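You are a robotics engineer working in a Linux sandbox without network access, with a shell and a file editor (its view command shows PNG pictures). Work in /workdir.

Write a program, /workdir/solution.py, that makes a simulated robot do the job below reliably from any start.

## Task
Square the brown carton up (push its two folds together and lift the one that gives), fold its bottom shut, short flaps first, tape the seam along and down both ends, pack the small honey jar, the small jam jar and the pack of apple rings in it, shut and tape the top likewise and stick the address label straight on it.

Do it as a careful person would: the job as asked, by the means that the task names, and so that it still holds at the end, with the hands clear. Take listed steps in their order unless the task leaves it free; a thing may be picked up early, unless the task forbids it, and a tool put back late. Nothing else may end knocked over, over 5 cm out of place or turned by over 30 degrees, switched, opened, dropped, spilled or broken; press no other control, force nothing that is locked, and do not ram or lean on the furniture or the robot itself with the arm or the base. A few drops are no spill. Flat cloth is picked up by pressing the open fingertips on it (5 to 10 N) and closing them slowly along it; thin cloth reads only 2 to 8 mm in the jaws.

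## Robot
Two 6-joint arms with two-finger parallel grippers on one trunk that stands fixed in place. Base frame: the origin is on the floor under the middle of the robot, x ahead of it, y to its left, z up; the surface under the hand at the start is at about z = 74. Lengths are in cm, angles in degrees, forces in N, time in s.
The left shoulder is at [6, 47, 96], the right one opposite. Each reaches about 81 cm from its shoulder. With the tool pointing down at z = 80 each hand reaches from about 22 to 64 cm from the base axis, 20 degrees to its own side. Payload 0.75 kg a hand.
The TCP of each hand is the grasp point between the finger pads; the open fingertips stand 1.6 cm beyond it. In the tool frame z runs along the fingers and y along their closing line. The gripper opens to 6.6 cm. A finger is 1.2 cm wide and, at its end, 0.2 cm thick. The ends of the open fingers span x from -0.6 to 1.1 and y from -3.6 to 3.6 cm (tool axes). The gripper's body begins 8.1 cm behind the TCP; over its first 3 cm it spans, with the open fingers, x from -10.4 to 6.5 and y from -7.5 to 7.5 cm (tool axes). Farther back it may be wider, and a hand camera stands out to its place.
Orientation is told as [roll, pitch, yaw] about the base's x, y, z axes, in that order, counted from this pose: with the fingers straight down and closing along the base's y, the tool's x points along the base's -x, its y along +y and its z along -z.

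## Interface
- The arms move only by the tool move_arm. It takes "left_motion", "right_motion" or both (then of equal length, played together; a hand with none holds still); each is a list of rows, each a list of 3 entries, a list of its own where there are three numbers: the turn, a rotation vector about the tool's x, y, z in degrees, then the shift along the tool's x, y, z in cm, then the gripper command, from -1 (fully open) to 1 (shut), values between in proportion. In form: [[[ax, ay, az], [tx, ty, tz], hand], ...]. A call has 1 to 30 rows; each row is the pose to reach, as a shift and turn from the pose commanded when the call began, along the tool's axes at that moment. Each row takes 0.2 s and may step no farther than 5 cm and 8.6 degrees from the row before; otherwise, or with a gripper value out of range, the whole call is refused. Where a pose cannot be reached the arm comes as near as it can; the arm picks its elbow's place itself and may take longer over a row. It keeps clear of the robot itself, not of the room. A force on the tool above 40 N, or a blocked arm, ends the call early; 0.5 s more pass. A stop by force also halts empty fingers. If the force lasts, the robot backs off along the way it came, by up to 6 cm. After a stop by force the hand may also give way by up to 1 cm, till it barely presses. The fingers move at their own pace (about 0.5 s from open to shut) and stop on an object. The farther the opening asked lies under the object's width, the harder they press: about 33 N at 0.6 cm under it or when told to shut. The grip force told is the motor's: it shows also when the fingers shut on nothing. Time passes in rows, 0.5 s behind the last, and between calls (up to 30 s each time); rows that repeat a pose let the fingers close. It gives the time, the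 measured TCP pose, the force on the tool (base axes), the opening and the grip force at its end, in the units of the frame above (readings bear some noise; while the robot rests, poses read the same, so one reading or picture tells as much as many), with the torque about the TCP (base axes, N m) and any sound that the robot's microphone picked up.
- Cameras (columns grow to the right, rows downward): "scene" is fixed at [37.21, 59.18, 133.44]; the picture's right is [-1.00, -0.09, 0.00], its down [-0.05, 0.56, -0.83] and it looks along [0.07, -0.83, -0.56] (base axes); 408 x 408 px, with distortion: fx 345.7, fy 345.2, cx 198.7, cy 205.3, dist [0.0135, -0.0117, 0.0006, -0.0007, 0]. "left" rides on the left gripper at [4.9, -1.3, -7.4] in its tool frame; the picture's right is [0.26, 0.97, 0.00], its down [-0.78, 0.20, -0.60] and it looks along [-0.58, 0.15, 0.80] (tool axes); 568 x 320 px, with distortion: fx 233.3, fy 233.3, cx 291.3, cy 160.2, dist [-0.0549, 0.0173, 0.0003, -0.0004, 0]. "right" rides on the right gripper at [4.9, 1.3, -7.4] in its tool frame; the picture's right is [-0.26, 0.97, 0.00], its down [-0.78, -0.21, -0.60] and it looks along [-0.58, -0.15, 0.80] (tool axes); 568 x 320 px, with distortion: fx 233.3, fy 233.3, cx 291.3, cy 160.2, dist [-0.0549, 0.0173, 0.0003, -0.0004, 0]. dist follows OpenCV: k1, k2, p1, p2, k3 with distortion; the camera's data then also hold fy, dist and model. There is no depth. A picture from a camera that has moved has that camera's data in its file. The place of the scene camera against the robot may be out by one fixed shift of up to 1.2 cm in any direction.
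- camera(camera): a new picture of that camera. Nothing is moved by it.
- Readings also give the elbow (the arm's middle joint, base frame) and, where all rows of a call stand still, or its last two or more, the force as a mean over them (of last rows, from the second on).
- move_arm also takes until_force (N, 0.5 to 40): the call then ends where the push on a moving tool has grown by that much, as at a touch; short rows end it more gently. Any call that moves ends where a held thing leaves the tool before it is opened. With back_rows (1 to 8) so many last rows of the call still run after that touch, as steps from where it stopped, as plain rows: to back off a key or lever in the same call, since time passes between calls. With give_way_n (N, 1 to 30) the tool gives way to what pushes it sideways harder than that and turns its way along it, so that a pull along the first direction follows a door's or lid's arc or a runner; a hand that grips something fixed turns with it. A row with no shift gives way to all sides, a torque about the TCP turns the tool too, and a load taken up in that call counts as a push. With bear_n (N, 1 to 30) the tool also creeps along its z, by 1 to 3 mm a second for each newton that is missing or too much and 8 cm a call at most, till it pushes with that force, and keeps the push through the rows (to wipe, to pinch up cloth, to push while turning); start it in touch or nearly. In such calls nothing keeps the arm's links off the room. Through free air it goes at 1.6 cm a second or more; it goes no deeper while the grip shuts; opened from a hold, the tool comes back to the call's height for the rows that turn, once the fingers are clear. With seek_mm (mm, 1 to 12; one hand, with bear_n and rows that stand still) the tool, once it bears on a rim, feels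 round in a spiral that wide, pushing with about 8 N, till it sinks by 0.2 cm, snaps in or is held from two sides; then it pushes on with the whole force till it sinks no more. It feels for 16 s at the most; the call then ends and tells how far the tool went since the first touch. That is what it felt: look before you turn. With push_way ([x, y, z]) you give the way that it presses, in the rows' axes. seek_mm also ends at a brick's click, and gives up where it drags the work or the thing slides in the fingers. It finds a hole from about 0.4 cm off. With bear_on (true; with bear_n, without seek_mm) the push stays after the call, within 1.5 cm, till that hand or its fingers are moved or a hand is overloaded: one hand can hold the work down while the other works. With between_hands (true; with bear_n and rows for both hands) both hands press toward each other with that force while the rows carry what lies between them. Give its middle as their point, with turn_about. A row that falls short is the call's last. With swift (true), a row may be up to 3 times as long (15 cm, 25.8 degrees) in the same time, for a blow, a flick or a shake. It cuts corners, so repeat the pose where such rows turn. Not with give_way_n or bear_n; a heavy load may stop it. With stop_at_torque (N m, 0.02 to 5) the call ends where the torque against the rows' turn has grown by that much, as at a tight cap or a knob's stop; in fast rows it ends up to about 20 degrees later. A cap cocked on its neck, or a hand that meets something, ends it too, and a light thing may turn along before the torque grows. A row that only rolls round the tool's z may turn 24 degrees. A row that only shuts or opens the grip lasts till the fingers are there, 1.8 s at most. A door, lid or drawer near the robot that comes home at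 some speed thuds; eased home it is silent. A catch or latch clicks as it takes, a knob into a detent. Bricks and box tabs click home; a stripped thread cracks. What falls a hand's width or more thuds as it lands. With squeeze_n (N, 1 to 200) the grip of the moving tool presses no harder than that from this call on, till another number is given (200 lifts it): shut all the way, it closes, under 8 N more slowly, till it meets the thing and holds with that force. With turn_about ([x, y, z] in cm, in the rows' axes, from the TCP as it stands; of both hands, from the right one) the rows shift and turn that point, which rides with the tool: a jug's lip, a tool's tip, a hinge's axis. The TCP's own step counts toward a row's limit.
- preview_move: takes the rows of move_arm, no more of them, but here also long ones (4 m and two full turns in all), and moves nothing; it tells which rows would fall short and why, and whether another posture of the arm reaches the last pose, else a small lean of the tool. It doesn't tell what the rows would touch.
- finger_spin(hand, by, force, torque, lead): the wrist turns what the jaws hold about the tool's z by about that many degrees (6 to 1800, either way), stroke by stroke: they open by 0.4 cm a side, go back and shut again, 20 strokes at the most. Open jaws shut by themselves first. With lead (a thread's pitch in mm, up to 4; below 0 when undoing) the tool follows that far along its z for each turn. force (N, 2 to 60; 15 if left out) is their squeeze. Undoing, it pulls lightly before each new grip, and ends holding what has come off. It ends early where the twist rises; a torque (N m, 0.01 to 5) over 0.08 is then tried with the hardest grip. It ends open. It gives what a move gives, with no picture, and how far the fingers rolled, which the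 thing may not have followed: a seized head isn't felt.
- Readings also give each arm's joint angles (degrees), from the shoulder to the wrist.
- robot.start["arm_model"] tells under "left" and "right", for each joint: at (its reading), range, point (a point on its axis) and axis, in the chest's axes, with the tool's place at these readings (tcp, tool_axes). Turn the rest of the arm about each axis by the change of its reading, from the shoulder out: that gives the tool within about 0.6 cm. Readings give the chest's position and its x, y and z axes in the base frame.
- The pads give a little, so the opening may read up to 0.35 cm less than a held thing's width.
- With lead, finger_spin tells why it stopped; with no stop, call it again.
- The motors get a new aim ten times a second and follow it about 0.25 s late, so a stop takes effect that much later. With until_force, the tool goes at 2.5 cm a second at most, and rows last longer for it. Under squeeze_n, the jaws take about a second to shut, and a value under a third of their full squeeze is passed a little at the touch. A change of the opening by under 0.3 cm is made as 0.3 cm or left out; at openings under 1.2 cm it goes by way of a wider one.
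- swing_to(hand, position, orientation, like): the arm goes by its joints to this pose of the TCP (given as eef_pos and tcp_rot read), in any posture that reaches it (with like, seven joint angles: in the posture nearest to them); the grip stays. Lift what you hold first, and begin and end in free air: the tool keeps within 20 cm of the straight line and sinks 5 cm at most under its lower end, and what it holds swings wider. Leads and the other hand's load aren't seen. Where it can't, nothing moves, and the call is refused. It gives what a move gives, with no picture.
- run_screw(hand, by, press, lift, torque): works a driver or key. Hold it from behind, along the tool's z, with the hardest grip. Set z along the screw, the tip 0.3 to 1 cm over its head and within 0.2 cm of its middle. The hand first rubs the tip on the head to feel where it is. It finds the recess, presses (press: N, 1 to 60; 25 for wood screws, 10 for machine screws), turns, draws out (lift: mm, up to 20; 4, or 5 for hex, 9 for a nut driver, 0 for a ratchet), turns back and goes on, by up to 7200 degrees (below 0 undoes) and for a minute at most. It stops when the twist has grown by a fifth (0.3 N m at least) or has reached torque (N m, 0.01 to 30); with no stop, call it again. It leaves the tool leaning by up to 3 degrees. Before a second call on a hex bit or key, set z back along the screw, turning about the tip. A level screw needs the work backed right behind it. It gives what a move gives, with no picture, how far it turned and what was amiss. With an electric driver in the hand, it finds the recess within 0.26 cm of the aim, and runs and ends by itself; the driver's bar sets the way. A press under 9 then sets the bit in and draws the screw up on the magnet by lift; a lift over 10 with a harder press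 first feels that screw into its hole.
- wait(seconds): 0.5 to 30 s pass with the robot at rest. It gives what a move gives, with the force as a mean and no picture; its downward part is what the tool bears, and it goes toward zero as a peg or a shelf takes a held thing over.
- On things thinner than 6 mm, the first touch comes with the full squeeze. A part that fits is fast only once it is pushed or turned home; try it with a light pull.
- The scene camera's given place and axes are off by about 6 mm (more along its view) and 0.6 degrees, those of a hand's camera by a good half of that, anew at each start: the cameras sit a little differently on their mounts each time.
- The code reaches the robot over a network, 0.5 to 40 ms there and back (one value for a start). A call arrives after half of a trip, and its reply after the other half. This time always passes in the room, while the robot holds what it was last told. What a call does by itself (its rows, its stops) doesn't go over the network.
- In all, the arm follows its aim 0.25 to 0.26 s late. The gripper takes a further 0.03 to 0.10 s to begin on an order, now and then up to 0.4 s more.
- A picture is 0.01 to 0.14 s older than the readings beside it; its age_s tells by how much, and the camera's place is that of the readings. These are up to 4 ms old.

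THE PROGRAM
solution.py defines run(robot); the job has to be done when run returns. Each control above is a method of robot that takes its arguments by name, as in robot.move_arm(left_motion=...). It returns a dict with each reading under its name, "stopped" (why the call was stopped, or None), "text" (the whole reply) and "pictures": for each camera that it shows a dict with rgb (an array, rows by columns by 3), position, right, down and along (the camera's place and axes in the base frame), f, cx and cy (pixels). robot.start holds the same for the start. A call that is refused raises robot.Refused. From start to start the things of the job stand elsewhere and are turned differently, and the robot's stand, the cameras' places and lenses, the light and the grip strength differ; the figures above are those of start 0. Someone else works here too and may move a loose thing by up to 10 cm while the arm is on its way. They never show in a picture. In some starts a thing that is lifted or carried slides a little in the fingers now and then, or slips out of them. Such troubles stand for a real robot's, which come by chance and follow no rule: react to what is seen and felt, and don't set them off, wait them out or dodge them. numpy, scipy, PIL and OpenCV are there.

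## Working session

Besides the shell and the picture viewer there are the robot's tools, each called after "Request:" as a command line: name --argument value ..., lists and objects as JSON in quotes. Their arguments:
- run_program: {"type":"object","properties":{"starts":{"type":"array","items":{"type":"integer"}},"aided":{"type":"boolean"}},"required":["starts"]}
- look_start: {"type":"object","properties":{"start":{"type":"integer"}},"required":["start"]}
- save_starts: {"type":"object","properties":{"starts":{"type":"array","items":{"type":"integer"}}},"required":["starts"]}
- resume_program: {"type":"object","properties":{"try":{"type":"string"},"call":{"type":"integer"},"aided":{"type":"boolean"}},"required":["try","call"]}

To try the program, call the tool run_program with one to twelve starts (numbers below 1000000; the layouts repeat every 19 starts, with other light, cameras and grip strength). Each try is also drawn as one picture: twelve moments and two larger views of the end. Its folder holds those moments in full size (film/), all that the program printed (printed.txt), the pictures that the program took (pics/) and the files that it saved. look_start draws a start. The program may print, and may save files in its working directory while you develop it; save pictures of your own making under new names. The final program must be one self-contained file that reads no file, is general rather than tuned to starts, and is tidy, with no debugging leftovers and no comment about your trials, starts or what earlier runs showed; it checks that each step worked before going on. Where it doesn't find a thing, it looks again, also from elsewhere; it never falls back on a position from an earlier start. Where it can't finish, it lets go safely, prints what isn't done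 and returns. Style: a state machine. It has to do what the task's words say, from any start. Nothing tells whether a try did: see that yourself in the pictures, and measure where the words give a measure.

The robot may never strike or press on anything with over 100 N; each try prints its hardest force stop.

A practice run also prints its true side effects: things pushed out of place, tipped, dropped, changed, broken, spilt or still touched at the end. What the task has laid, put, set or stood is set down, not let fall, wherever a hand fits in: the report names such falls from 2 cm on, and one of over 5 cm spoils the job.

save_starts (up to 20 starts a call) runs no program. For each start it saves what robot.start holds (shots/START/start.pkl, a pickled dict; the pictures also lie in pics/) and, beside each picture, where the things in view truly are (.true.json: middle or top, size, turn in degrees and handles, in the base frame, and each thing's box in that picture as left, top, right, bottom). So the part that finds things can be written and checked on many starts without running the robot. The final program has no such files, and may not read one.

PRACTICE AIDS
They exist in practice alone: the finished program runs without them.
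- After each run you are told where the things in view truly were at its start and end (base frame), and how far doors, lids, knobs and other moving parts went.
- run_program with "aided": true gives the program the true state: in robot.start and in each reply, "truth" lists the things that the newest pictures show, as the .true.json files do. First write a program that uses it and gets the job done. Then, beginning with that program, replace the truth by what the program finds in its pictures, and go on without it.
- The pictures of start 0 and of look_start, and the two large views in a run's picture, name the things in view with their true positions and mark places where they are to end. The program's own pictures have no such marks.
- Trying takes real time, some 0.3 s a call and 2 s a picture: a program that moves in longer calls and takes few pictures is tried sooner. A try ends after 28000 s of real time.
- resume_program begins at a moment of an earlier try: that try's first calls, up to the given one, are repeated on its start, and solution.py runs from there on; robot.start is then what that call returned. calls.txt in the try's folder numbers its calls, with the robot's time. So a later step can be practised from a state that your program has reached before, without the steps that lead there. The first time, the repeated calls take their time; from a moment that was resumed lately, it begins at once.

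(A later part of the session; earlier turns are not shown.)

```bash
cd /workdir && cat dev/src/g_job.py | tail -n +431
```

```text
        self.check_grip("right")
        return "tape"

    def see_gun(self):
        """Renew how the gun sits in the hand."""
        pictures, M = [self.eyes.take("scene"), self.eyes.take("right")], self.arms["right"].tool
        seat, _, support = fit(GUN.parts, lambda seat: [M @ gun_in_hand(seat) @ pose(-2.9 * Z)] * len(GUN.parts), HANGING,
                               (8, 1.5, 0.3, 1, 1.5), pictures, reaches=(40, 25, 16, 10, 8, 6))
        if not supported(support[-1:]):
            raise Trouble("the tape gun does not hang as it should")
        self.gun_held = gun_in_hand(seat)

    def roll(self, stages, step=0.5, **options):
        """Take the gun through some stages of its stroke."""
        F, poses, loads = self.frame, [], []
        for u, z, tilt, along, up in stages:
            G = F @ gun_at(u, z, tilt)
            M, push = G @ inverse(self.gun_held), F[:3, :3] @ (along, 0, up)
            torque = np.cross(apply(G, NOSE) - M[:3, 3], push) + np.cross(apply(G, 2 * X) - M[:3, 3], 3 * Z)
            poses.append(M)
            loads.append(np.r_[push + 3 * Z, torque / 100])
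        self.rig.go("right", poses, loads, step=step, turn=4, **options)

    def roller(self):
        return apply(inverse(self.frame) @ self.arms["right"].tool @ self.gun_held, NOSE)

    def tape(self):
        """Run the tape up the far end, along the seam and down the near end, and cut it."""
        F = self.frame
        self.roll(TO_WALL[:1], 1.5)
        self.see_gun()
        self.roll(TO_WALL, 1.5)
        self.strips, self.fresh_tape = self.strips + 1, True
        self.roll(ON_WALL, 0.4, hold=3)
        wall = self.roller()[0]
        self.roll(UP_WALL)
        for z in (1.3, 2, 2.7):
            self.roll([(11.3, z, -65, -5, 4)])
            if self.roller()[0] < wall - 0.65:
                break
        self.roll(ONTO_TOP)
        self.rig.go("left", shifted(self.arms["left"].goal, 4 * Z), 0, step=1)
        self.rig.go("left", [F @ side_hold(4), F @ side_hold(1.2)], jaws=0)
        self.rig.go("left", F @ side_hold(0.6), -16 * Z, step=0.5)
        self.roll(ALONG_TOP)
        self.roll(DOWN_WALL, 0.3)
        self.roll(CUT)
        self.roll(AWAY, 1.5)
        return "return_gun"

    def lay_gun_down(self):
        """Set the gun's nose down and lay the gun back where it lay at first. One that hangs freely is swung forward for that."""
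        home = planar(*self.gun_home)
        M = home @ inverse(planar(*self.places[GUN.name])) @ self.holds["right"].pose
        ahead, length = M[:3, 0] * np.sign(M[:3, 0] @ home[:3, 0]), 15.3 - apply(inverse(home), M[:3, 3])[0]
        angles = np.arange(72 if self.gun_fallen else 56, -1, -8)
        way = [shifted(about(apply(M, TIP * Z), np.cross(ahead, Z), self.gun_fallen * angle / 2) @ M,
                       ahead * (length - length * cos(angle) + 2.9 * sin(angle)) + Z * (length * sin(angle) + 2.9 * cos(angle) - 2.9)) for angle in angles]
        self.rig.glide("right", shifted(way[0], 6 * Z), force=3 * Z)
        self.rig.go("right", way, [Z * angle / 20 for angle in angles], step=1)
        self.places[GUN.name] = self.gun_home
        self.release("right", 4.6)
        self.rig.go("right", backed(M, 10))

    def return_gun(self):
        """Take both hands off the carton and put the gun back."""
        F, M, (u, w, z) = self.frame, self.arms["right"].tool, self.roller()
        beside = abs(u) < 20 and abs(w) < 10 and not self.gun_fallen
        if beside and z < 6:
            away = 3 * np.sign(u) * F[:3, 0] * (z < 0.5)
            self.rig.go("right", [shifted(M, away), shifted(M, away + (7 - z) * Z)], 3 * Z, step=1.5)
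        self.withdraw("left")
        self.park("left")
        if beside:
            self.roll([(max(u, -10), 10, 0, 0, 0), (18, 10, 0, 0, 0)], 2.5)
        self.lay_gun_down()
        self.park("right")
        return "assess"

    def fetch_gun(self):
        """Lift the fallen gun by the end of its handle. It then hangs straight down, and can be laid back right side up."""
        gun = self.find_fallen(FALLEN_GUNS, "right")
        place = self.places[GUN.name]
        if gun is GUN_ON_EDGE:
            return "topple_gun"
        if gun is GUN_ON_PLATE and np.all(abs(wrap(place - self.gun_home)[:3]) < (3, 3, 15)):
            self.gun_fallen = False
            self.park("right")
            return "assess"
        G, solids = gun.model(place)[0], self.around(GUN)

        def rooms(option):
            M = handle_grip(G, *option)
            yield self.room("right", [M, backed(M, 6)], solids + gun.solids(place)[:-1], 4.6)

        (along, lean), room = best_of(itertools.product((-9, -10.5, -12, -13.5), range(-45, 46, 15)),
                                      lambda option: abs(option[0] + 10.5) / 10 + abs(option[1]) / 60, rooms, 2.5)
        if room < -0.5 or clearance(np.linspace((*place[:2], 80), (*self.gun_home[:2], 80)), solids) < 2:
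            raise Trouble("there is no room to fetch the tape gun")
        M, top = handle_grip(G, along, lean), shifted(handle_grip(G, along, 0), -along * G[:3, 0] + (16 - along) * Z)
        self.travel("right", [backed(M, 10), M, top])
        M = self.close_look(gun, "right") @ M
        self.rig.go("right", [backed(M, 6), M], jaws=4.6, step=1.5)
        self.grip("right", GUN.name, 15, 1.7, 2.9)
        self.holds["right"] = self.holds["right"]._replace(pose=handle_grip(planar(*self.places[GUN.name]), along, 0))
        self.rig.go("right", [shifted(M, 6 * Z), top], 3 * Z, step=1)
        return "return_gun"

    def topple_gun(self):
        """Tip the gun that has come to stand on its edge over, to the side where it has room."""
        G, solids = GUN_ON_EDGE.model(self.places[GUN.name])[0], self.around(GUN)
        axle = apply(G, (3.4, 0.85, 2.9))
        push = max((-G[:3, 2], G[:3, 2]), key=lambda way: min(clearance((axle + 9 * way)[None], solids), (axle + 9 * way)[0] - TABLE_EDGE, 6))
        way = [tip(axle + push * along + height * Z, aim(-Z, G[:3, 0])) for along, height in ((-5.5, 14), (-5.5, 3.5), (3, 3.5), (3, 14))]
        if self.room("right", way, solids, 0) < 0:
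            raise Trouble("there is no room to tip the tape gun over")
        self.travel("right", way)
        self.rig.go("right", way, jaws=0, step=1)
        self.park("right")
        return "assess"

    def check_tape(self):
        """See whether the tape lies all along the seam and down both ends; if not, another strip is laid."""
        for hand, end in zip(HANDS, (-1, 1)):
            self.pictures += self.views(hand, apply(self.frame, (10 * end, 0, 0)), 1, (30, 40), end * self.frame[:3, 0])
            self.park(hand)
        seen, self.fresh_tape = self.tape_seen() > 0.13, False
        if seen.all() or self.strips > 1 and seen[2:-2].all():
            self.taped, self.strips = self.taped + 1, 0
        else:
            print("check_tape: the tape is incomplete")
        return "assess"

    # ------------------------------------------------------------ turning the carton over

    def turn_over(self):
        """Take the carton by two opposite edges and roll it half a turn about that diagonal."""
        start = self.frame @ pose(-6 * Z)
        self.spot, _ = self.work_spot(RIM_ON_BOTTOM)
        solids, ends = self.solids(), dict(zip(HANDS, (-1, 1)))

        def carton(x, y, yaw, z, roll):
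            return pose((x, y, z), rz(yaw) @ from_rotvec(unit(X - Y) * roll))

        def rooms(place):
            B = carton(*place, TABLE + 6.1, 180)
            yield clearance(apply(B, grid([-10.4, 0, 10.4], [-7.4, 0, 7.4], [0, 6])), solids) - 1
            yield min(self.room(hand, [B @ corner_grip(end, -47, away) for away in (0, 4)], solids) for hand, end in ends.items())

        landing, _ = best_of(grid(np.arange(36, 45), np.arange(-26, -7), range(-60, -19, 5)),
                             lambda place: 0.03 * np.linalg.norm((place - (*self.spot[:2], -35)) * (1, 1, 0.3)), rooms, 2)

        def carry(stages, **options):
            self.rig.move({hand: ([B @ corner_grip(end, pitch) for B, pitch in stages], [-12 * end * B[:3, :3] @ unit((10.35, -7.35, 0)) for B, _ in stages], None)
                           for hand, end in ends.items()}, insist=True, **options)

        aloft = [(carton(39, -15, -45, 98, roll), 0) for roll in range(0, 181, 30)]
        for hand, end in ends.items():
            self.travel(hand, [shifted(start @ corner_grip(end, 47, 4), 10 * Z), start @ corner_grip(end, 47)] + [B @ corner_grip(end, 0) for B, _ in aloft[::3]])
        self.confirm_carton()
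        self.rig.move({hand: (start @ corner_grip(end, 47, 4), 0, OPEN) for hand, end in ends.items()})
        self.rig.move({hand: (start @ corner_grip(end, 47), 0, OPEN) for hand, end in ends.items()}, step=1)
        self.carton = np.r_[landing - (0, 0, 90), RIM_ON_BOTTOM, 90, np.zeros(4)]
        carry([(start, 47)], hold=1)
        carry([(shifted(start, 5 * Z), 40), aloft[0]], step=1, turn=1.4)
        carry(aloft)
        down = carton(*landing, TABLE + 6.1, 180)
        carry([(shifted(down, 7 * Z), -40), (shifted(down, 2 * Z), -47)], step=1, turn=2)
        carry([(shifted(down, -0.5 * Z), -47)], step=0.5)
        self.rig.move({hand: (None, 0, None) for hand in HANDS})
        self.rig.move({hand: ([down @ corner_grip(end, -47, 4), shifted(down @ corner_grip(end, -47, 5), 14 * Z)], 0, None) for hand, end in ends.items()})
        self.park(*HANDS)
        return "assess"

    def turn_round(self):
        """Take the standing carton by a long flap and bring it to the spot where it is worked on."""
        here = self.carton[:3]
        held = tip(vec(0, -7.175 + 4 * sin(self.carton[NEAR_LONG]), 4), aim(-Z, X))
        way = [planar(*(here + (self.spot - here) * s), self.carton[3]) @ held for s in np.linspace(0, 1, 5)]
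        self.approach("right", [backed(way[0], 9)] + way)
        self.rig.go("right", way[0], jaws=5.3)
        self.grip("right", "carton", 200, 0.05, 0.8)
        self.rig.go("right", [shifted(M, 0.3 * Z) for M in way] + way[-1:], step=1.5, turn=4)
        self.carton[:3] = self.spot
        self.release("right", 4.3)
        self.rig.go("right", backed(way[-1], 9))
        self.park("right")
        return "assess"

    # ------------------------------------------------------------ packing

    def best_grasp(self, hand, thing, place, lean, solids):
        """The best pose in which a hand takes a thing that stands at a place, and the room that it leaves."""
        top, outward = vec(*place[:2], place[3] + PACKING[thing.name].height), heading(place[:2] - self.arms[hand].shoulder[:2])

        def taking(yaw):
            return grasp(top, yaw, lean, 3 if hand == "left" else 2.2)

        yaw, room = best_of(place[2] + vec(0, 180) if thing is PACK else range(-180, 180, 15), lambda yaw: abs(wrap(yaw - outward)) / 900,
                            lambda yaw: [self.room(hand, [taking(yaw), backed(taking(yaw), 4)], solids)], 1.5)
        return taking(yaw), room

    def around(self, thing):
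        return self.solids([thing]) + self.carton_solids()

    def choose_good(self):
        """Choose the first of the goods that the right hand reaches or is handed with ease, or else the easiest."""
        def rooms(option):
            thing, state = option
            if state == "put_in":
                yield self.best_grasp("right", thing, self.places[thing.name], PACKING[thing.name].lean, self.around(thing))[1]
            else:
                yield self.relay(thing)[-1] - 0.3

        options = [(thing, state) for thing in GOODS if thing.name not in self.packed for state in ("put_in", "hand_over")]
        (self.good, state), room = best_of(options, lambda option: 0, rooms, 0.6)
        if room < -0.3:
            raise Trouble("there is no room to take the goods")
        return state

    def pick(self, hand, thing, M, onward):
        """Grip one of the goods in a pose that is corrected from close by."""
        good = PACKING[thing.name]
        self.travel(hand, [backed(M, 9), M] + onward)
        self.rig.go(hand, backed(M, 4.5), step=1.5)
        M = self.close_look(thing, hand) @ M
        self.rig.go(hand, [backed(M, 4), M], step=1)
        self.grip(hand, thing.name, good.squeeze, good.width - 0.8, good.width + 0.6)
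        return M

    def relay(self, thing):
        """How the left hand best moves a thing into the right hand's reach: the spot, both poses, and the room left."""
        good, board = PACKING[thing.name], inverse(planar(*self.places[BOARD.name]))
        solids, beside_board = self.around(thing), self.solids([thing, BOARD]) + self.carton_solids()
        picks = {lean: self.best_grasp("left", thing, self.places[thing.name], lean, solids) for lean in (0, -12, 12, -24, 24, -34, 34)}
        outline = np.vstack([part.points[::4] for part in thing.parts])
        spots = []
        for place in grid(np.arange(29.5, 48, 1.5), np.arange(-14, 12, 1.5), range(-90, 90, 20) if thing is PACK else [0]):
            beyond = (abs(apply(board @ planar(*place), outline)[:, :2]) - (5, 10)).max(1)
            if beyond.max() < 0.5 or beyond.min() > 0.8:
                spots.append(np.r_[place, thing.foot if beyond.max() < 0.5 else TABLE])

        def placing(spot):
            return max(((lean, *self.best_grasp("left", thing, spot, lean, solids)) for lean in picks if picks[lean][1] > 0),
                       key=lambda option: min(option[2], picks[option[0]][1]) - abs(option[0]) / 100, default=(0, None, -9))

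        def rooms(spot):
            points = apply(planar(*spot), outline)
            yield min(points[:, 0].min() - TABLE_EDGE + 1.5, clearance(points, beside_board))
            yield self.best_grasp("right", thing, spot, good.lean, solids)[1] - 0.1
            lean, _, room = placing(spot)
            yield min(room, picks[lean][1])

        spot, room = best_of(spots, lambda spot: np.hypot(spot[0] - 34, spot[1]) / 40, rooms, 1.3)
        lean, N, _ = placing(spot)
        return spot, picks[lean][0], N, room

    def hand_over(self):
        """Bring the chosen thing, with the left hand, to where the right hand reaches it."""
        thing = self.good
        spot, M, N, _ = self.relay(thing)
        M = self.pick("left", thing, M, self.arms["left"].glide_way(shifted(M, 9 * Z), shifted(N, 9 * Z)) + [N])
        self.rig.go("left", shifted(M, 9 * Z), 1.5 * Z)
        self.rig.glide("left", shifted(N, 9 * Z))
        self.rig.go("left", shifted(N, 1.5 * Z))
        self.rig.go("left", shifted(N, -0.3 * Z), 0, step=0.5)
        self.check_grip("left")
        self.places[thing.name] = spot
        self.release("left", OPEN)
        self.rig.go("left", backed(N, 9))
        self.park("left")
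        return "assess"

    def put_in(self):
        """Stand the chosen thing in the carton with the right hand."""
        thing = self.good
        good, F, arm = PACKING[thing.name], self.frame, self.arms["right"]
        M, _ = self.best_grasp("right", thing, self.places[thing.name], good.lean, self.around(thing))
        inside = F @ packed_grasp(good)
        above = F @ grasp(vec(good.u / 2, good.w / 2, 9.5 + good.height), good.yaw + 90, good.lean, 2.2)

        def lifted(M):
            return [about(M[:3, 3] + height * Z, np.cross(M[:3, 3] - arm.shoulder, Z), tilt) @ shifted(M, height * Z) for height, tilt in ((6, 0), (19, 18))]

        M = self.pick("right", thing, M, lifted(M) + arm.glide_way(lifted(M)[-1], above) + [inside])
        self.rig.go("right", lifted(M), 1.5 * Z)
        self.rig.glide("right", above)
        self.confirm_carton()
        self.rig.go("right", [blend(shifted(above, -12 * Z), shifted(inside, 6 * Z), 0.7), shifted(inside, 2 * Z)], step=1.5)
        self.rig.go("right", shifted(inside, -0.3 * Z), 0, step=0.5)
        self.check_grip("right")
        self.packed.append(thing.name)
        del self.places[thing.name]
        self.release("right", arm.gap + 1.2)
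        self.rig.go("right", [backed(inside, 4), backed(inside, 15)], step=1.5)
        self.park("right")
        return "assess"

    # ------------------------------------------------------------ labelling

    def take_label(self):
        """Pinch the label's free end and draw it off the feeder."""
        self.find_things([FEEDER], "left")
        L = planar(*self.places[FEEDER.name]) @ pose(7.5 * Z, rz(90))
        M, N, back = L @ LABEL_PINCH, self.frame @ LABEL_SPOT @ LABEL_PINCH, -L[:3, 0]
        self.travel("left", [shifted(M, 5 * back + 2 * Z), M, shifted(N, 8 * Z), N])
        self.rig.go("left", shifted(M, 4 * back), jaws=3, hold=1)
        self.rig.go("left", M, step=0.7, hold=1)
        self.rig.go("left", jaws=0, hold=6)
        self.rig.go("left", [shifted(M, 4 * back + Z), shifted(M, 9 * back + 2 * Z)], step=0.5)
        self.rig.go("left", shifted(M, 9 * back + 12 * Z))
        self.rig.glide("left", shifted(N, 9 * Z))
        return "stick_label"

    def see_label(self):
        """How the label has shifted and turned between the left fingertips."""
        pinch = self.arms["left"].tool @ inverse(LABEL_PINCH) @ pose(-3.3 * X)
        seat, _, support = fit(LABEL, lambda seat: [pinch @ pose((*seat[:2], 0), rz(seat[2]) @ ry(seat[3])) @ pose(3.3 * X)], (0, 0, 0, 30),
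                               (0.7, 0.7, 6, 8), self.pictures, reaches=(9, 6, 4, 3, 3))
        return pose(-3.3 * X) @ planar(*seat[:3], 0) @ pose(3.3 * X) if supported(support) else np.eye(4)

    def stick_label(self):
        """Lay the label on the top, far end first, and press it down."""
        self.find_carton()
        target = self.frame @ LABEL_SPOT
        N, ahead = target @ inverse(self.see_label()) @ LABEL_PINCH, target[:3, 0]
        self.rig.go("left", [shifted(N, height * Z + ahead * (8.1 - np.sqrt(8.1 ** 2 - min(height, 3.5) ** 2))) for height in (6, 4, 2.5, 1.2, 0.3)], step=0.5)
        self.travel("right", [target @ label_press(1, 5), target @ label_press(-4, 0)])
        self.rig.go("right", target @ label_press(1, 1), jaws=3, hold=1)
        self.dab(target, [3.8, 2.2, 0.6])
        self.rig.go("left", jaws=1.5, hold=2)
        self.rig.go("left", shifted(N, 0.3 * Z - 4 * ahead), step=0.5)
        self.rig.go("left", shifted(N, 8 * Z - 9 * ahead))
        self.park("left")
        self.dab(target, [-1, -2.5, -4])
        self.withdraw("right")
        self.park("right")
        return "check_label"

    def dab(self, target, spots):
        """Press the right fingertips on some spots of the label, and leave them on the last."""
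        stages = [stage for x in spots for stage in ((x, 1, 0), (x, 0, 0), (x, 0, 6), (x, 0, 6), (x, 0, 0), (x, 1, 0))][:-2]
        M = self.arms["right"].goal
        self.rig.go("right", [shifted(M, Z)] + [target @ label_press(x, height) for x, height, _ in stages], [0 * Z] + [-push * Z for *_, push in stages], step=0.8)

    def check_label(self):
        self.find_carton()
        place, _, support = fit(LABEL, lambda place: [self.frame @ LABEL_SPOT @ planar(*place, 0)], (0, 0, 0), (2, 2, 8), self.pictures)
        if not supported(support):
            raise Trouble("the label is not on the carton")
        print(f"The label lies {abs(place[2]):.0f} degrees off the seam's direction.")
        self.labelled = True
        return "assess"


def run(robot):
    Job(robot).run()
```

```bash
cd /workdir && cat dev/src/b_robot.py
```

```text
# ---------------------------------------------------------------- the robot

OPEN = 6.6
TIP = 1.6  # the fingertips' place beyond the TCP
DOWN = np.diag([-1.0, 1, -1])


class Trouble(Exception):
    """A step did not turn out as it should."""


class Stopped(Trouble):
    """A move was cut short."""


def tip(point, R):
    """The tool pose that puts the middle between the fingertips at a point."""
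    return pose(point - R[:, 2] * TIP, R)


@functools.lru_cache(None)
def hand_points(gap=OPEN):
    """Points on the outside of the fingers, their rail, the camera, the housing and the wrist."""
    points = [grid([-2.3, 2.3], np.linspace(-7.5, 7.5, 9), [-8.1, -11]), grid([4.3, 6.6], [-2.6, 0, 2.6], [-7.7, -10.2]),
              grid([-3.5, 3.5], [-3, 3], [-13, -16, -20])]
    points += [grid([x], [-3, 0, 3], [z]) for x, z in ((-7, -12.5), (-8.7, -11.5), (-10.4, -10.5), (-13, -13), (-12, -15.5))]
    for back in (0, 1, 2, 3, 4.5, 6, 7.4):
        points.append(grid(vec(-1, 0, 1) * (0.6 + 0.324 * back), vec(-1, 1) * (gap / 2 + 0.2 + 0.306 * back), [TIP - back]))
    return np.vstack(points)


def clearance(points, solids):
    """The least distance from the points to the solids, each a pose, half sizes and a radius around them."""
    places, halves, radii = (np.array(column) for column in zip(*solids))
    x, y, z = (abs(places[:, :3, i] @ points.T - (places[:, :3, i] * places[:, :3, 3]).sum(1)[:, None]) - halves[:, i, None] for i in range(3))
    inside = np.minimum(np.maximum(np.maximum(x, y), z), 0)
    return ((np.sqrt(sum(np.maximum(beyond, 0) ** 2 for beyond in (x, y, z))) + inside).min(1) - radii).min()


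class Arm:
    """One arm: its kinematics, what its readings are off by and what it was last told."""

    UPPER, FORE, HAND, BEND = 30.585, 30.0, 19.972, 11.225
    FLANGE = ry(-90) @ DOWN
    LOW, HIGH = vec(-175, -104, 2, -175, -105, -175), vec(175, 70, 172, 175, 126, 175)
    SAG = vec(0, -1.03, -0.33, 0, 0, 0)  # by how much a command has to lead a joint: against weight,
    PLAY = vec(0.17, 1.0, 0.45, 0.28, 0.3, 0.22)  # against friction,
    STIFFNESS = vec(2.9, 4.3, 3.6, 1.15, 1.8, 0.38)  # and against a load (N m per degree)

    def __init__(self, hand, reply):
        self.hand = hand
        self.shoulder = vec(6, 47 if hand == "left" else -47, 96)
        self.base = pose(self.shoulder)
        self.signs = vec(-1, 1, 1, -1, 1, -1) if hand == "left" else np.ones(6)
        self.offset = np.zeros(6)
        self.trend = np.zeros(6)
        self.jaws = OPEN
        self.read(reply)
        self.rest()

    def read(self, reply):
        turn = Rotation.from_euler("xyz", reply[f"{self.hand}_tcp_rot"], degrees=True).as_matrix()
        self.told = pose(reply[f"{self.hand}_eef_pos"], turn @ DOWN)
        self.reading = self.refined(self.told, np.delete(reply[f"{self.hand}_joint angles"], 2) * self.signs)
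        self.gap = reply[f"{self.hand}_finger_gap"]

    def refined(self, told, reading):
        q = self.solve(self.base @ shifted(told, -self.shoulder), reading)
        return reading if abs(q - reading).max() > 3 else q

    def as_told(self, reading):
        """The tool pose that the robot itself reckons from these joint readings."""
        return self.chain(reading, pose(self.shoulder))[0]

    def rest(self):
        """Note that the arm is commanded to where it is."""
        self.command, self.goal, self.load = self.told, self.tool, np.zeros(6)

    def settle(self):
        """Stay right here from now on, without leading the joints against their friction."""
        self.goal, self.trend = self.tool, np.zeros(6)

    @property
    def q(self):
        return self.reading + self.offset

    @property
    def tool(self):
        return self.forward(self.q)

    def chain(self, q, base=None):
        """The tool's pose, a point on each joint's axis, and these axes."""
        base = self.base if base is None else base
        waist = base[:3, :3] @ rz(q[0])
        elbow = base[:3, 3] + waist @ ry(q[1] + self.BEND) @ Z * self.UPPER
        fore = waist @ ry(q[1] + q[2] - 90)
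        wrist = elbow + fore[:, 0] * self.FORE
        rolled = fore @ rx(q[3])
        bent = rolled @ ry(q[4])
        R = bent @ rx(q[5]) @ self.FLANGE
        return (pose(wrist + R[:, 2] * self.HAND, R), np.array([base[:3, 3]] * 2 + [elbow] + [wrist] * 3),
                np.array([waist[:, 2], waist[:, 1], waist[:, 1], fore[:, 0], rolled[:, 1], bent[:, 0]]))

    def forward(self, q):
        return self.chain(q)[0]

    def solve(self, M, near=None):
        """Joint angles for a tool pose; with near, those of the nearer wrist posture. Out of reach, the elbow overshoots."""
        M = inverse(self.base) @ M
        d = M[:3, 3] - M[:3, 2] * self.HAND
        length = np.linalg.norm(d)
        span = min(max(length, 5), self.UPPER + self.FORE - 0.02)
        dip = np.degrees(np.arccos(d[2] / length))
        a, b = np.degrees(np.arccos([(m * m + span * span - n * n) / (2 * m * span)
                                     for m, n in ((self.UPPER, self.FORE), (self.FORE, self.UPPER))]))
        W = (rz(heading(d)) @ ry(dip + b - 90)).T @ M[:3, :3] @ self.FLANGE.T
        wrist = np.degrees([np.arctan2(W[1, 0], -W[2, 0]), np.arccos(min(max(W[0, 0], -1), 1)), np.arctan2(W[0, 1], W[0, 2])])
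        q = vec(heading(d), dip - a - self.BEND, a + b + self.BEND - 4 * abs(length - span), *wrist)
        if near is None:
            return q
        return min((near + wrap(option - near) for option in (q, self.flipped(q))), key=lambda o: abs(o - near).sum())

    @staticmethod
    def flipped(q):
        return wrap(q * vec(1, 1, 1, 1, -1, 1) + vec(0, 0, 0, 180, 0, 180))

    def margin(self, q):
        """Degrees left to the nearest joint limit or to the stretched elbow."""
        return min((q - self.offset - self.LOW).min(), (self.HIGH - q + self.offset).min(), q[2] - 22)

    def slack(self, M):
        """Degrees by which a pose lies within reach and away from the straight wrist."""
        q = self.solve(M)
        return min(self.margin(q * (1, 1, 1, 0, 1, 0)), q[4] - 6)

    def reach(self, M, near):
        """Joint angles within the limits for a tool pose; where need be, the tool leans about its fingertips."""
        q = self.solve(M, near)
        if self.margin(q) >= 1:
            return q

        def miss(q):
            N = self.forward(q)
            return np.r_[apply(N, Z * TIP) - apply(M, Z * TIP), to_rotvec(N[:3, :3].T @ M[:3, :3]) / 25]

        low, high = np.maximum(self.LOW + self.offset, vec(-999, -999, 22, -999, -999, -999)) + 1, self.HIGH + self.offset - 1
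        best = least_squares(miss, np.clip(q, low + 0.01, high - 0.01), bounds=(low, high), xtol=1e-4)
        if np.linalg.norm(best.fun) > 1.3:
            raise Trouble(f"the {self.hand} hand does not reach {M[:3, 3].round()}")
        return best.x

    def posture(self, way):
        """The joint angles at the start of a way from which all of it is best followed."""
        first = self.solve(way[0])
        poses = [blend(A, B, s) for A, B in zip(way, way[1:]) for s in np.linspace(0, 1, int(distance(A, B)[1] / 25) + 3)[1:]]
        options = []
        for start in (first, self.flipped(first)):
            joints = list(itertools.accumulate(poses, lambda q, M: self.solve(M, q), initial=start))
            least = min(self.margin(np.r_[0, 0, 90, q[3:]]) for q in joints)
            options.append((100 * min(least, 5) + 10 * min(least, 30) - abs(start - self.q).sum(), start))
        return self.reach(way[0], max(options, key=lambda option: option[0])[1])

    def between(self, A, B, near=None):
        """Evenly spaced joint angles from pose A to pose B, in those wrist postures that lie closest together."""
        a, b = self.solve(A, near), self.solve(B)
        pairs = itertools.product([a, self.flipped(a)] if near is None else [a], [b, self.flipped(b)])
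        a, b = min(pairs, key=lambda pair: abs(pair[1] - pair[0]).sum() - 50 * sum(min(self.margin(q), 0) for q in pair))
        a, b = self.reach(A, a), self.reach(B, b)
        return np.linspace(a, b, int(abs(b - a).max() / 10) + 3)

    def glide_way(self, A, B):
        return [self.forward(q) for q in self.between(A, B)]

    def body(self, q, gap=OPEN):
        """Points on the hand and along the forearm."""
        M, joints, _ = self.chain(q)
        fore = np.linspace(joints[3], joints[2], 6)
        return np.vstack([apply(M, hand_points(gap)), fore - 3.5 * Z, fore + 3 * Y, fore - 3 * Y])

    def commands(self, targets):
        """The poses to command so that the tool gets to each target's pose and exerts its load there."""
        q, trend, out = self.q, self.trend, []
        for M, load, _ in targets:
            new = self.reach(M, q)
            moving = abs(new - q) > 0.06
            trend, q = np.where(moving, np.sign(new - q), trend), np.where(moving, new, q)
            _, joints, axes = self.chain(new)
            torque = np.cross(axes, M[:3, 3] - joints) @ load[:3] / 100 + axes @ load[3:]
            lead = new - self.offset + self.SAG + self.PLAY * trend + torque / self.STIFFNESS
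            out.append((self.as_told(np.clip(lead, self.LOW + 0.1, self.HIGH - 0.1)), trend))
        return out

    def stations(self, poses, loads, jaws):
        """A way as a list of (pose, load, opening) that begins with the present one; None keeps a value."""
        poses = np.reshape(self.goal if poses is None else poses, (-1, 4, 4))
        loads = np.atleast_2d(self.load if loads is None else np.asarray(loads, float))
        loads = np.pad(loads, ((0, 0), (0, 6 - loads.shape[1])))
        openings = np.atleast_1d(self.jaws if jaws is None else jaws)
        first = (self.goal, self.load, self.jaws if len(openings) > 1 else openings[0])
        return [first] + [tuple(v[min(i, len(v) - 1)] for v in (poses, loads, openings)) for i in range(len(poses))]


class Rig:
    """Moves both arms by true tool poses and by the forces that the tools are to exert."""

    def __init__(self, robot):
        self.robot = robot
        self.arms = {hand: Arm(hand, robot.start) for hand in HANDS}
        self.heard = []

    def call(self, control, **arguments):
        try:
            reply = getattr(self.robot, control)(**arguments)
        except self.robot.Refused as refusal:
            raise Trouble(f"{control} was refused: {refusal}") from refusal
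        for arm in self.arms.values():
            arm.read(reply)
        for line in reply["text"].splitlines():
            if line.startswith("heard:"):
                self.heard += [sound.strip() for sound in line[6:].split(",")]
        return reply

    def wait(self, seconds):
        self.call("wait", seconds=seconds)

    def swing(self, hand, q, splits=3):
        """Go to a posture by the joints; a swing that is refused is made in halves."""
        arm = self.arms[hand]
        M = arm.as_told(q - arm.offset)
        turn = Rotation.from_matrix(M[:3, :3] @ DOWN).as_euler("xyz", degrees=True)
        try:
            reply = self.call("swing_to", hand=hand, position=M[:3, 3].tolist(), orientation=turn.tolist(),
                              like=np.insert((q - arm.offset) * arm.signs, 2, 0).tolist())
        except Trouble:
            if not splits:
                raise
            self.swing(hand, (arm.q + q) / 2, splits - 1)
            return self.swing(hand, q, splits - 1)
        arm.command, arm.goal, arm.load = M, arm.forward(q), np.zeros(6)
        if reply["stopped"]:
            arm.rest()
            raise Stopped(reply["stopped"])

    def go(self, hand, poses=None, force=None, jaws=None, **options):
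        self.move({hand: (poses, force, jaws)}, **options)

    def glide(self, hand, M, **options):
        """Carry something to a pose so that the joints turn evenly. Rows cannot pass the straight wrist, a swing can."""
        arm = self.arms[hand]
        joints = arm.between(arm.goal, M, arm.q)
        straight = [i for i, q in enumerate(joints[:-1]) if abs(q[4]) < 14]
        if straight:
            self.go(hand, [arm.forward(q) for q in joints[:max(straight[0], 1)]], turn=8, **options)
            joints = joints[straight[-1] + 1:]
            self.swing(hand, joints[0])
        self.go(hand, [arm.forward(q) for q in joints], turn=8, **options)

    def move(self, ways, step=2.5, turn=6.0, hold=0, insist=False, **options):
        """Play a way (poses, loads, openings) for one hand or for each, in rows of at most step and turn.

        With insist it goes on after a few stops, as the joints' friction alone can cause them.
        """
        stations = {hand: self.arms[hand].stations(*way) for hand, way in ways.items()}
        count = max(map(len, stations.values()))
        stations = {hand: way + way[-1:] * (count - len(way)) for hand, way in stations.items()}
        targets = {hand: [] for hand in ways}
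        for i in range(1, count):
            pairs = {hand: way[i - 1:i + 1] for hand, way in stations.items()}
            rows = max(np.max(vec(*distance(a[0], b[0]), np.linalg.norm(b[1] - a[1]), 1) / (step, turn, 2, 1)) for a, b in pairs.values())
            for hand, (a, b) in pairs.items():
                targets[hand] += [(blend(a[0], b[0], s), a[1] + (b[1] - a[1]) * s, a[2] + (b[2] - a[2]) * s)
                                  for s in np.linspace(0, 1, int(rows + 0.999) + 1)[1:]]
        targets = {hand: way + way[-1:] * hold for hand, way in targets.items()}
        for _ in range(6):
            done = self.play(targets, insist, options)
            if done is None:
                return
            targets = {hand: way[done:] for hand, way in targets.items()}
        raise Stopped("the move is cut short again and again")

    def play(self, targets, insist, options):
        """Send the targets as rows. Returns None, or the target to go on from after a harmless stop."""
        commands = {hand: self.arms[hand].commands(way) for hand, way in targets.items()}
        last, rows = {hand: self.arms[hand].command for hand in targets}, []
        for i in range(len(next(iter(targets.values())))):
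            parts = max(np.max(vec(*distance(last[hand], commands[hand][i][0])) / (4.9, 8.4)) for hand in targets)
            for s in np.linspace(0, 1, int(parts) + 2)[1:]:
                rows.append((i, {hand: blend(last[hand], commands[hand][i][0], s) for hand in targets}))
            last = rows[-1][1]
        for first in range(0, len(rows), 30):
            batch, motions = rows[first:first + 30], {}
            for hand in targets:
                steps = [(inverse(self.arms[hand].command) @ poses[hand], targets[hand][i][2]) for i, poses in batch]
                motions[f"{hand}_motion"] = [[to_rotvec(D[:3, :3]).tolist(), D[:3, 3].tolist(), float(1 - 2 * np.clip(jaws / OPEN, 0, 1))]
                                             for D, jaws in steps]
            reply = self.call("move_arm", **motions, **options)
            cut = reply["stopped"] or next((line for line in reply["text"].splitlines() if "hand out of reach" in line), None)
            row = re.search(r"stopped in row (\d+)", cut or "")
            i, poses = batch[min(int(row[1]), len(batch)) - 1 if row else -1]
            for hand in targets:
                arm = self.arms[hand]
                (arm.goal, arm.load, arm.jaws), arm.command, arm.trend = targets[hand][i], poses[hand], commands[hand][i][1]
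                if cut:
                    arm.rest()
            empty = cut and all(targets[hand][i][2] > 0.5 for hand in targets if f"({hand} hand)" in cut)
            if cut and (empty if "left the tool" in cut else insist):
                return i
            if cut:
                raise Stopped(cut)
        return None

    def free(self, hand, joints, solids, gap=OPEN):
        """The least clearance from the solids while the joints go straight from each posture to the next."""
        arm = self.arms[hand]
        between = [q for a, b in zip(joints, joints[1:]) for q in np.linspace(a, b, int(abs((b - a) * (3, 3, 2, 1, 1, 0.7)).max() / 9) + 2)]
        return min(clearance(arm.body(q, gap), solids) for q in between)

    def travel(self, hand, way, solids):
        """Swing through free air to the first pose of a way, in the posture that suits all of it."""
        arm = self.arms[hand]
        goal = arm.posture(way)
        inward = [vec(0, 0, 0), vec(0, 0, 8), vec(-3, 0, 16), vec(-6, arm.shoulder[1] / 5, 22), vec(-10, arm.shoulder[1] / 2.5, 25)]
        ends = [[q for q in (arm.solve(shifted(arm.forward(end), d), end) for d in inward) if arm.margin(q) > 0] or [end] for end in (arm.q, goal)]
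        needed = min(3.0, *(clearance(arm.body(q), solids) - 0.3 for q in (arm.q, goal)))
        best = None
        for i, j in sorted(itertools.product(*(range(len(e)) for e in ends)), key=lambda pair: (max(pair), sum(pair))):
            joints = [arm.q, ends[0][i], ends[1][j], goal]
            room = self.free(hand, joints, solids)
            if best is None or room > best[0]:
                best = room, joints
            if room >= needed:
                break
        for a, b in zip(best[1], best[1][1:]):
            if abs(b - a).max() > 0.01:
                for q in np.linspace(a, b, int(abs((b - a) * (1.5, 1.5, 1.5, 1, 1, 0.4)).max() / 75) + 2)[1:]:
                    self.swing(hand, q)
```

```bash
cd /workdir && cat dev/src/d_things.py dev/src/e_poses.py
```

```text
# ---------------------------------------------------------------- the things

CARD = 0.35
FLAP = 7.15
HINGE = (4.8, 4.42)  # height of the long and of the short flaps' creases over the middle of the walls


def carton_parts():
    parts = []
    for i in range(4):
        half = (10.0, 7.0)[i % 2]
        parts.append(block((-half, half), (-HINGE[i % 2], HINGE[i % 2]), (-CARD, 0), "card", 0.8))
        parts += [block((-half + (0.05, 0.39)[i % 2], half - (0.05, 0.39)[i % 2]), (0, FLAP), (-CARD / 2, CARD / 2), "card", 0.8)] * 2
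    return parts


CARTON = carton_parts()


def carton_places(M, corner, upper, lower):
    """Poses of the walls and flaps. M lies in the middle of the tube with y along it, corner is the
    angle between the walls, upper and lower are the angles of the flaps toward +y and -y."""
    c, s = cos(corner), sin(corner)
    places = []
    walls = [((-7 * c, 0, -7 * s), 0), ((10, 0, 0), corner), ((7 * c, 0, 7 * s), 180), ((-10, 0, 0), 180 + corner)]
    for i, (middle, turn) in enumerate(walls):
        wall = M @ pose(middle, ry(-turn))
        places += [wall, wall @ pose((0, HINGE[i % 2], -CARD / 2), rx(upper[i])),
                   wall @ pose((0, -HINGE[i % 2], -CARD / 2), rz(180) @ rx(lower[i]))]
    return places


def lying_carton(place):
    """The carton on its front wall, from x, y and yaw of its middle when flat, and the angle of its corners."""
    corner = place[3] if len(place) > 3 else 2
    M = planar(*place[:3]) @ pose((7 * cos(corner) - 7, 0, CARD + 7 * sin(corner)))
    return carton_places(M, corner, [0] * 4, [0] * 4)


RIM_ON_FLAPS, RIM_ON_BOTTOM = TABLE + 16.75, TABLE + 9.9
FAR_LONG, FAR_SHORT, NEAR_LONG, NEAR_SHORT = 5, 6, 7, 8  # the upper flaps at +w, +u, -w and -u
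LONGS, SHORTS = [FAR_LONG, NEAR_LONG], [FAR_SHORT, NEAR_SHORT]


def on_bottom(place):
    return len(place) > 4 and place[3] < RIM_ON_BOTTOM + 3


def standing_carton(place):
    """The upright carton, from x, y, yaw and height of its rim, its corners' angle and its upper flaps' angles."""
    M = planar(*place[:4]) @ pose((0, 0, -HINGE[0]), rx(90))
    return carton_places(M, place[4], place[5:], [90 * on_bottom(place)] * 4)


def carton_model(place):
    return standing_carton(place) if len(place) > 4 else lying_carton(place)


def carton_points(places):
    return np.vstack([apply(M, part.points[::3]) for part, M in zip(CARTON, places)])


def carton_solid(places):
    """A block around the whole carton."""
    points = apply(inverse(places[0]), carton_points(places))
    return places[0] @ pose((points.min(0) + points.max(0)) / 2), np.ptp(points, axis=0) / 2, 0


class Thing:
    """A rigid thing on the table. Its place is x, y, yaw and the height of its foot."""

    def __init__(self, name, parts, solids, yaws, zone, quality, foot=TABLE, lie=np.eye(4)):
        self.name, self.parts, self.shapes, self.yaws, self.zone, self.foot = name, parts, solids, yaws, zone, foot
        self.quality = quality  # that a find must have to be believed
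        self.lie = lie  # how it is turned over

    def model(self, place):
        return [planar(*np.r_[place, self.foot][:4]) @ self.lie] * len(self.parts)

    def solids(self, place):
        return [(self.model(place)[0] @ pose(middle), vec(*half), radius) for middle, half, radius in self.shapes]


LEFT_ZONE, RIGHT_ZONE, WHOLE_TABLE = ((25, 66), (-10, 32)), ((33, 64), (-60, -28)), ((22, 74), (-78, 42))
JAR_SOLID = [((0, 0, 2.4), (0, 0, 2.4), 2.5), ((0, 0, 3.4), (1.8, 1.8, 3.4), 0)]

GUN = Thing("tape gun",
            [drum(3.4, 0.85, 5.4, (0.5, 5.3), "orange"), drum(3.4, 0.85, 3.7, (0.5, 5.45), "red"),
             block((-15.35, -2.6), (-2.77, -0.67), (1.4, 4.4), "red")],
            [((3.4, 0.85, 2.9), (2.2, 5.4, 2.9), 0), ((3.4, 0.85, 2.9), (5.4, 2.2, 2.9), 0), ((3.4, 0.85, 2.9), (4.2, 4.2, 2.9), 0),
             ((11.2, -3.6, 2.9), (4.2, 2.7, 2.9), 0), ((-9.3, -1.72, 2.2), (6.1, 1.2, 2.2), 0)],
            range(-50, 51, 10), RIGHT_ZONE, 100)
GUN_PLATE = Prism([(-3.9, -3.5), (14.2, -5.8), (14.6, -4.9), (6.7, 2.1), (-3.9, 2.1)], 0, 0.4, "hidden")
FALLEN_GUNS = GUN_ON_PLATE, GUN_ON_ROLL, GUN_ON_EDGE = [
    Thing(GUN.name, GUN.parts + [GUN_PLATE], GUN.shapes, range(-180, 180, 20), WHOLE_TABLE, 70, lie=pose(height * Z, R) @ pose(-2.9 * Z))
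    for height, R in ((2.9, np.eye(3)), (2.7, ry(-3.7) @ rx(180)), (5.6, ry(-23.5) @ rx(-90)))]
HONEY = Thing("honey jar", [drum(0, 0, 2.35, (5.5, 6.8), "yellow"), drum(0, 0, 2.45, (0, 5.2), "hidden")],
              JAR_SOLID, [0], LEFT_ZONE, 20, TABLE + 0.8)
JAM = Thing("jam jar", [drum(0, 0, 2.38, (5.5, 6.8), "pale"), drum(0, 0, 2.4, (4.1, 5.2), "red"), drum(0, 0, 2.45, (0, 4.1), "hidden")],
            JAR_SOLID, [0], LEFT_ZONE, 20, TABLE + 0.8)
PACK = Thing("pack of apple rings", [block((-3.95, 3.95), (-2.25, 2.25), (0, 7), "cream", 0.4)]
             + [block(ends, (-2.24, 2.24), (0, 6.99), "green", 0.4) for ends in ((-4, -3.9), (3.9, 4))],
             [((0, 0, 3.5), (4, 2.25, 3.5), 0)], range(-90, 90, 15), LEFT_ZONE, 35, TABLE + 0.8)
BOARD = Thing("board", [block((-5, 5), (-10, 10), (0, 0.8), "blue"), block((-2.5, 2.5), (-9.6, 9.6), (0.8, 7.6), "hidden")],
              [((0, 0, 0.4), (5, 10, 0.4), 0)], range(-90, 90, 10), LEFT_ZONE, 45)
FEEDER = Thing("label feeder", [block((-3.2, 3.2), (-4.8, 4.8), (7.45, 7.5), "paper", 0.4), block((-6, 6), (-1.6, 9.4), (0, 7.2), "slate")],
               [((0, 3.5, 3.75), (6, 5.9, 3.75), 0), ((0, 0, 7.4), (3.2, 4.8, 0.2), 0)], range(-140, -39, 10), LEFT_ZONE, 25)
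LABEL = [block((-4.8, 4.8), (-3.2, 3.2), (0, 0.05), "paper", 0.4)]
GOODS = (HONEY, JAM, PACK)
THINGS = (GUN, FEEDER, BOARD) + GOODS


# ---------------------------------------------------------------- hand poses, in the carton's frame

HALF_OPEN = 4.0


def leaning(lean, toward, camera):
    """Fingers down, then leaned to point toward a direction, with the hand's camera on a given side."""
    return aim(-Z * cos(lean) + toward * sin(lean), camera)


def flank(point, R, back, side=1):
    """The tool pose in which the fingers' narrow edge touches a point some way back from their tips."""
    return pose(point - R @ vec(side * (0.6 + 0.34 * back), 0, TIP - back), R)


def fold_stop(corner, lean=20, slide=0.0):
    """The left hand as a stop for the fold that stays on the table. It leans away from the rising wall."""
    lean = np.interp(corner, [45, 85, 95], [lean, 42, 47])
    return flank(vec(slide - 16.8, 0, 0.15 + 1.2 * sin(lean) + 0.4 * ramp(corner, 45, 55)), leaning(lean, X, -X), 0, -1)


def fold_lift(corner, slide=0.0):
    """The right hand on the fold that rises. Near upright it presses from above, so that the tube does not slide away."""
    fold = vec(slide + 2.8 + 14 * cos(corner) + CARD * sin(corner), 0, 0.2 + 14.45 * sin(corner))
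    R = leaning(np.interp(corner, [8, 30, 85, 95, 112, 130], [26, 20, -22, -35, -35, -25]), -X, X)
    return flank(fold, R, np.interp(corner, [5, 30, 85, 95], [0, 1.6, 1.6, 2.1]), -1)


def flap_pinch(turn):
    """The way in which the right hand takes the uppermost bottom flap of the lying tube."""
    return [tip(vec(0, -6.7, 14.5) - back * rz(turn) @ Y, rz(turn) @ rx(-dip) @ aim(Y, X)) for dip, back in ((25, 7.5), (12, 3.5), (0, 0))]


def flap_edge(hinge, out, angle):
    """The outer corner of a flap's free edge; out is the direction in which its wall faces."""
    return hinge + FLAP * (Z * cos(angle) - out * sin(angle)) + CARD * (out * cos(angle) + Z * sin(angle))


def short_hook(end, angle):
    """The shut right hand hooked over the short flap at an end (1 or -1)."""
    out, lean = X * end, np.interp(angle, [62, 104], [50, 0])
    slope = max(lean + 17, angle)
    point = flap_edge(out * 10 - Z * 0.38, out, angle) + 2.2 * (out * sin(slope) - Z * cos(slope)) + 0.2 * (out * cos(angle) + Z * sin(angle))
    return tip(point, leaning(lean, out, -Y))


def shorts_hold(height, u=-5.0):
    """The open right hand with a fingertip on each short flap."""
    R = leaning(18, -X, -Y)
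    return tip(vec(u, -2.8, height) - 3.4 * R[:, 1] * np.sign(R[2, 1]), R)


def long_ramp(side, angle):
    """A shut hand lying across the long flap of a side (1 or -1) like a ramp that wedges it inward."""
    ahead = unit(vec(side, -side, 0))
    R = leaning(90 - np.interp(angle, [42, 58, 80], [0, 16, 32]), ahead, -Z - ahead)
    return flank(flap_edge(vec(-7.7, 7, 0) if side > 0 else vec(3.5, -7, 0), Y * side, angle), R, 2.2)


def longs_hold(angle):
    """The left hand with a fingertip on each long flap, and its opening."""
    M = tip(vec(-6, 0, 5.1 * cos(angle) + CARD * sin(angle)), aim(X - 1.3 * Z, -Z))
    return M, min(2 * (7 - 5.1 * sin(angle) + CARD * cos(angle)) - 0.4, OPEN)


def side_hold(height, w=5.5):
    """The shut left hand on the top, beside the tape gun's track."""
    return tip(vec(-2, w, height), aim(unit(X - Y) - Z, -Z))


def corner_grip(end, pitch, away=0.0):
    """An open hand astride an upright edge, in the frame of the point that the carton is turned about."""
    inward = end * unit(Y - X)
    return tip(end * vec(8.02, -5.02, 0) - inward * away, aim(inward * cos(pitch) - Z * sin(pitch), Z))


NOSE = vec(14.2, -5.1, 0)  # the gun's roller, in the frame of the gun's middle
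GUN_GRIP = tip(vec(-4.4, -1.72, -0.9), aim(-Z, X))
GUN_POINTS = np.vstack([apply(pose((0, 0, -2.9)), part.points[::3]) for part in GUN.parts])


HANGING = vec(55, 0, 0, 0, 0)


def gun_in_hand(seat):
    """The gun's pose in the tool frame, from the angle by which it has swung down between the fingertips,
    how far it has slid along and across its handle, and its two small turns."""
    hang, along, across, roll, turn = seat
    return about(vec(0, 0, 1.2), -Y, hang) @ inverse(GUN_GRIP) @ twist(vec(along, 0, across, roll, 0, turn))


def handle_grip(G, along, lean):
    """A hand on the handle of the gun that lies at G. Its camera is on that side of the handle which has to end up behind."""
    ahead = unit(G[:3, 0] * (1, 1, 0))
    return tip(apply(G, (along, -1.72, 2.9)) - 0.5 * Z, leaning(lean, ahead, -ahead * G[2, 2]))


def gun_at(u, z, tilt):
    """The gun with its roller over the seam; with no tilt it hangs straight down."""
    R = np.column_stack([-Z, X, -Y]) @ rz(tilt)
    return pose(vec(u, 0, z) - R @ NOSE, R)


def grasp(top, yaw, lean, depth):
    """A hand that takes a thing from above, with its fingertips some way below the thing's top."""
    return pose(top, rz(yaw)) @ tip(-depth * Z, ry(lean) @ DOWN)


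# For each of the goods: its height, its width in the jaws, the squeeze that it takes, and where it goes in the
# carton: u, w and yaw, the lean of the hand that holds it, and the tilt that keeps that hand off the flaps.
Good = collections.namedtuple("Good", "height width squeeze u w yaw lean tilt")
PACKING = {HONEY.name: Good(6.8, 4.7, 15, -4.6, 3.8, 0, -4, 11),
           JAM.name: Good(6.8, 4.7, 15, -3.7, -1.9, 8, 12, 10.5),
           PACK.name: Good(7.0, 4.5, 8, 3.9, 1.1, -7, 0, -8)}


def packed_grasp(good):
    """The right hand as it stands a thing on the carton's floor."""
    foot = pose((good.u, good.w, 2.4 * abs(sin(good.tilt)) - 9.05), rz(good.yaw + 90) @ rx(good.tilt))
    return foot @ grasp(good.height * Z, 0, good.lean, 2.2)


# The stages of a stroke with the tape gun: the roller's u and z, the gun's tilt, and the push along u and z.
TO_WALL = [(15, 3, -40, 0, 0), (13, -2.1, -62, 0, 0)]
ON_WALL = [(11.5, -2.1, -62, 0, 0), (11.5, -2.1, -62, -6, 0)]
UP_WALL = [(11.5, -1.5, -68, -5, 4), (11.5, 0.5, -68, -5, 4)]
ONTO_TOP = [(10.3, 2.2, -45, -5, 1), (9.3, 1.7, -25, -4, -4), (7, 1.5, -10, -3, -7), (2, 1.5, -10, -3, -9)]
ALONG_TOP = [(-4, 1.5, 0, -2, -8), (-9.3, 1.5, 25, -1, -7)]
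DOWN_WALL = [(-10.8, 1.4, 45, 0, -6), (-11.4, 0.7, 60, 5, -5), (-11.5, 0, 69, 10, -2), (-11.5, -2, 69, 10, -1), (-11.5, -4.3, 64, 10, -1)]
CUT = [(-10.35 - max(1.15, 2.3 * cos(tilt) - 1.3 * sin(tilt)), -4.6, tilt, 4, -2) for tilt in (55, 45, 35, 25)]
AWAY = [(-15, -5, 20, 0, 0), (-16, 8, 0, 0, 0)]

LABEL_SPOT = pose((0, 3.3, CARD))  # in the label's own frame, x runs from its free end to its far end
LABEL_PINCH = tip(vec(-3.3, 0, 0), aim(X * cos(20) - Z * sin(20), Y))  # one finger over and one under the free end


def label_press(x, height=0.0):
    """The right hand with its fingertips side by side on the label."""
    return tip(vec(x, 0, height + 0.1), leaning(10, -X, X))
```

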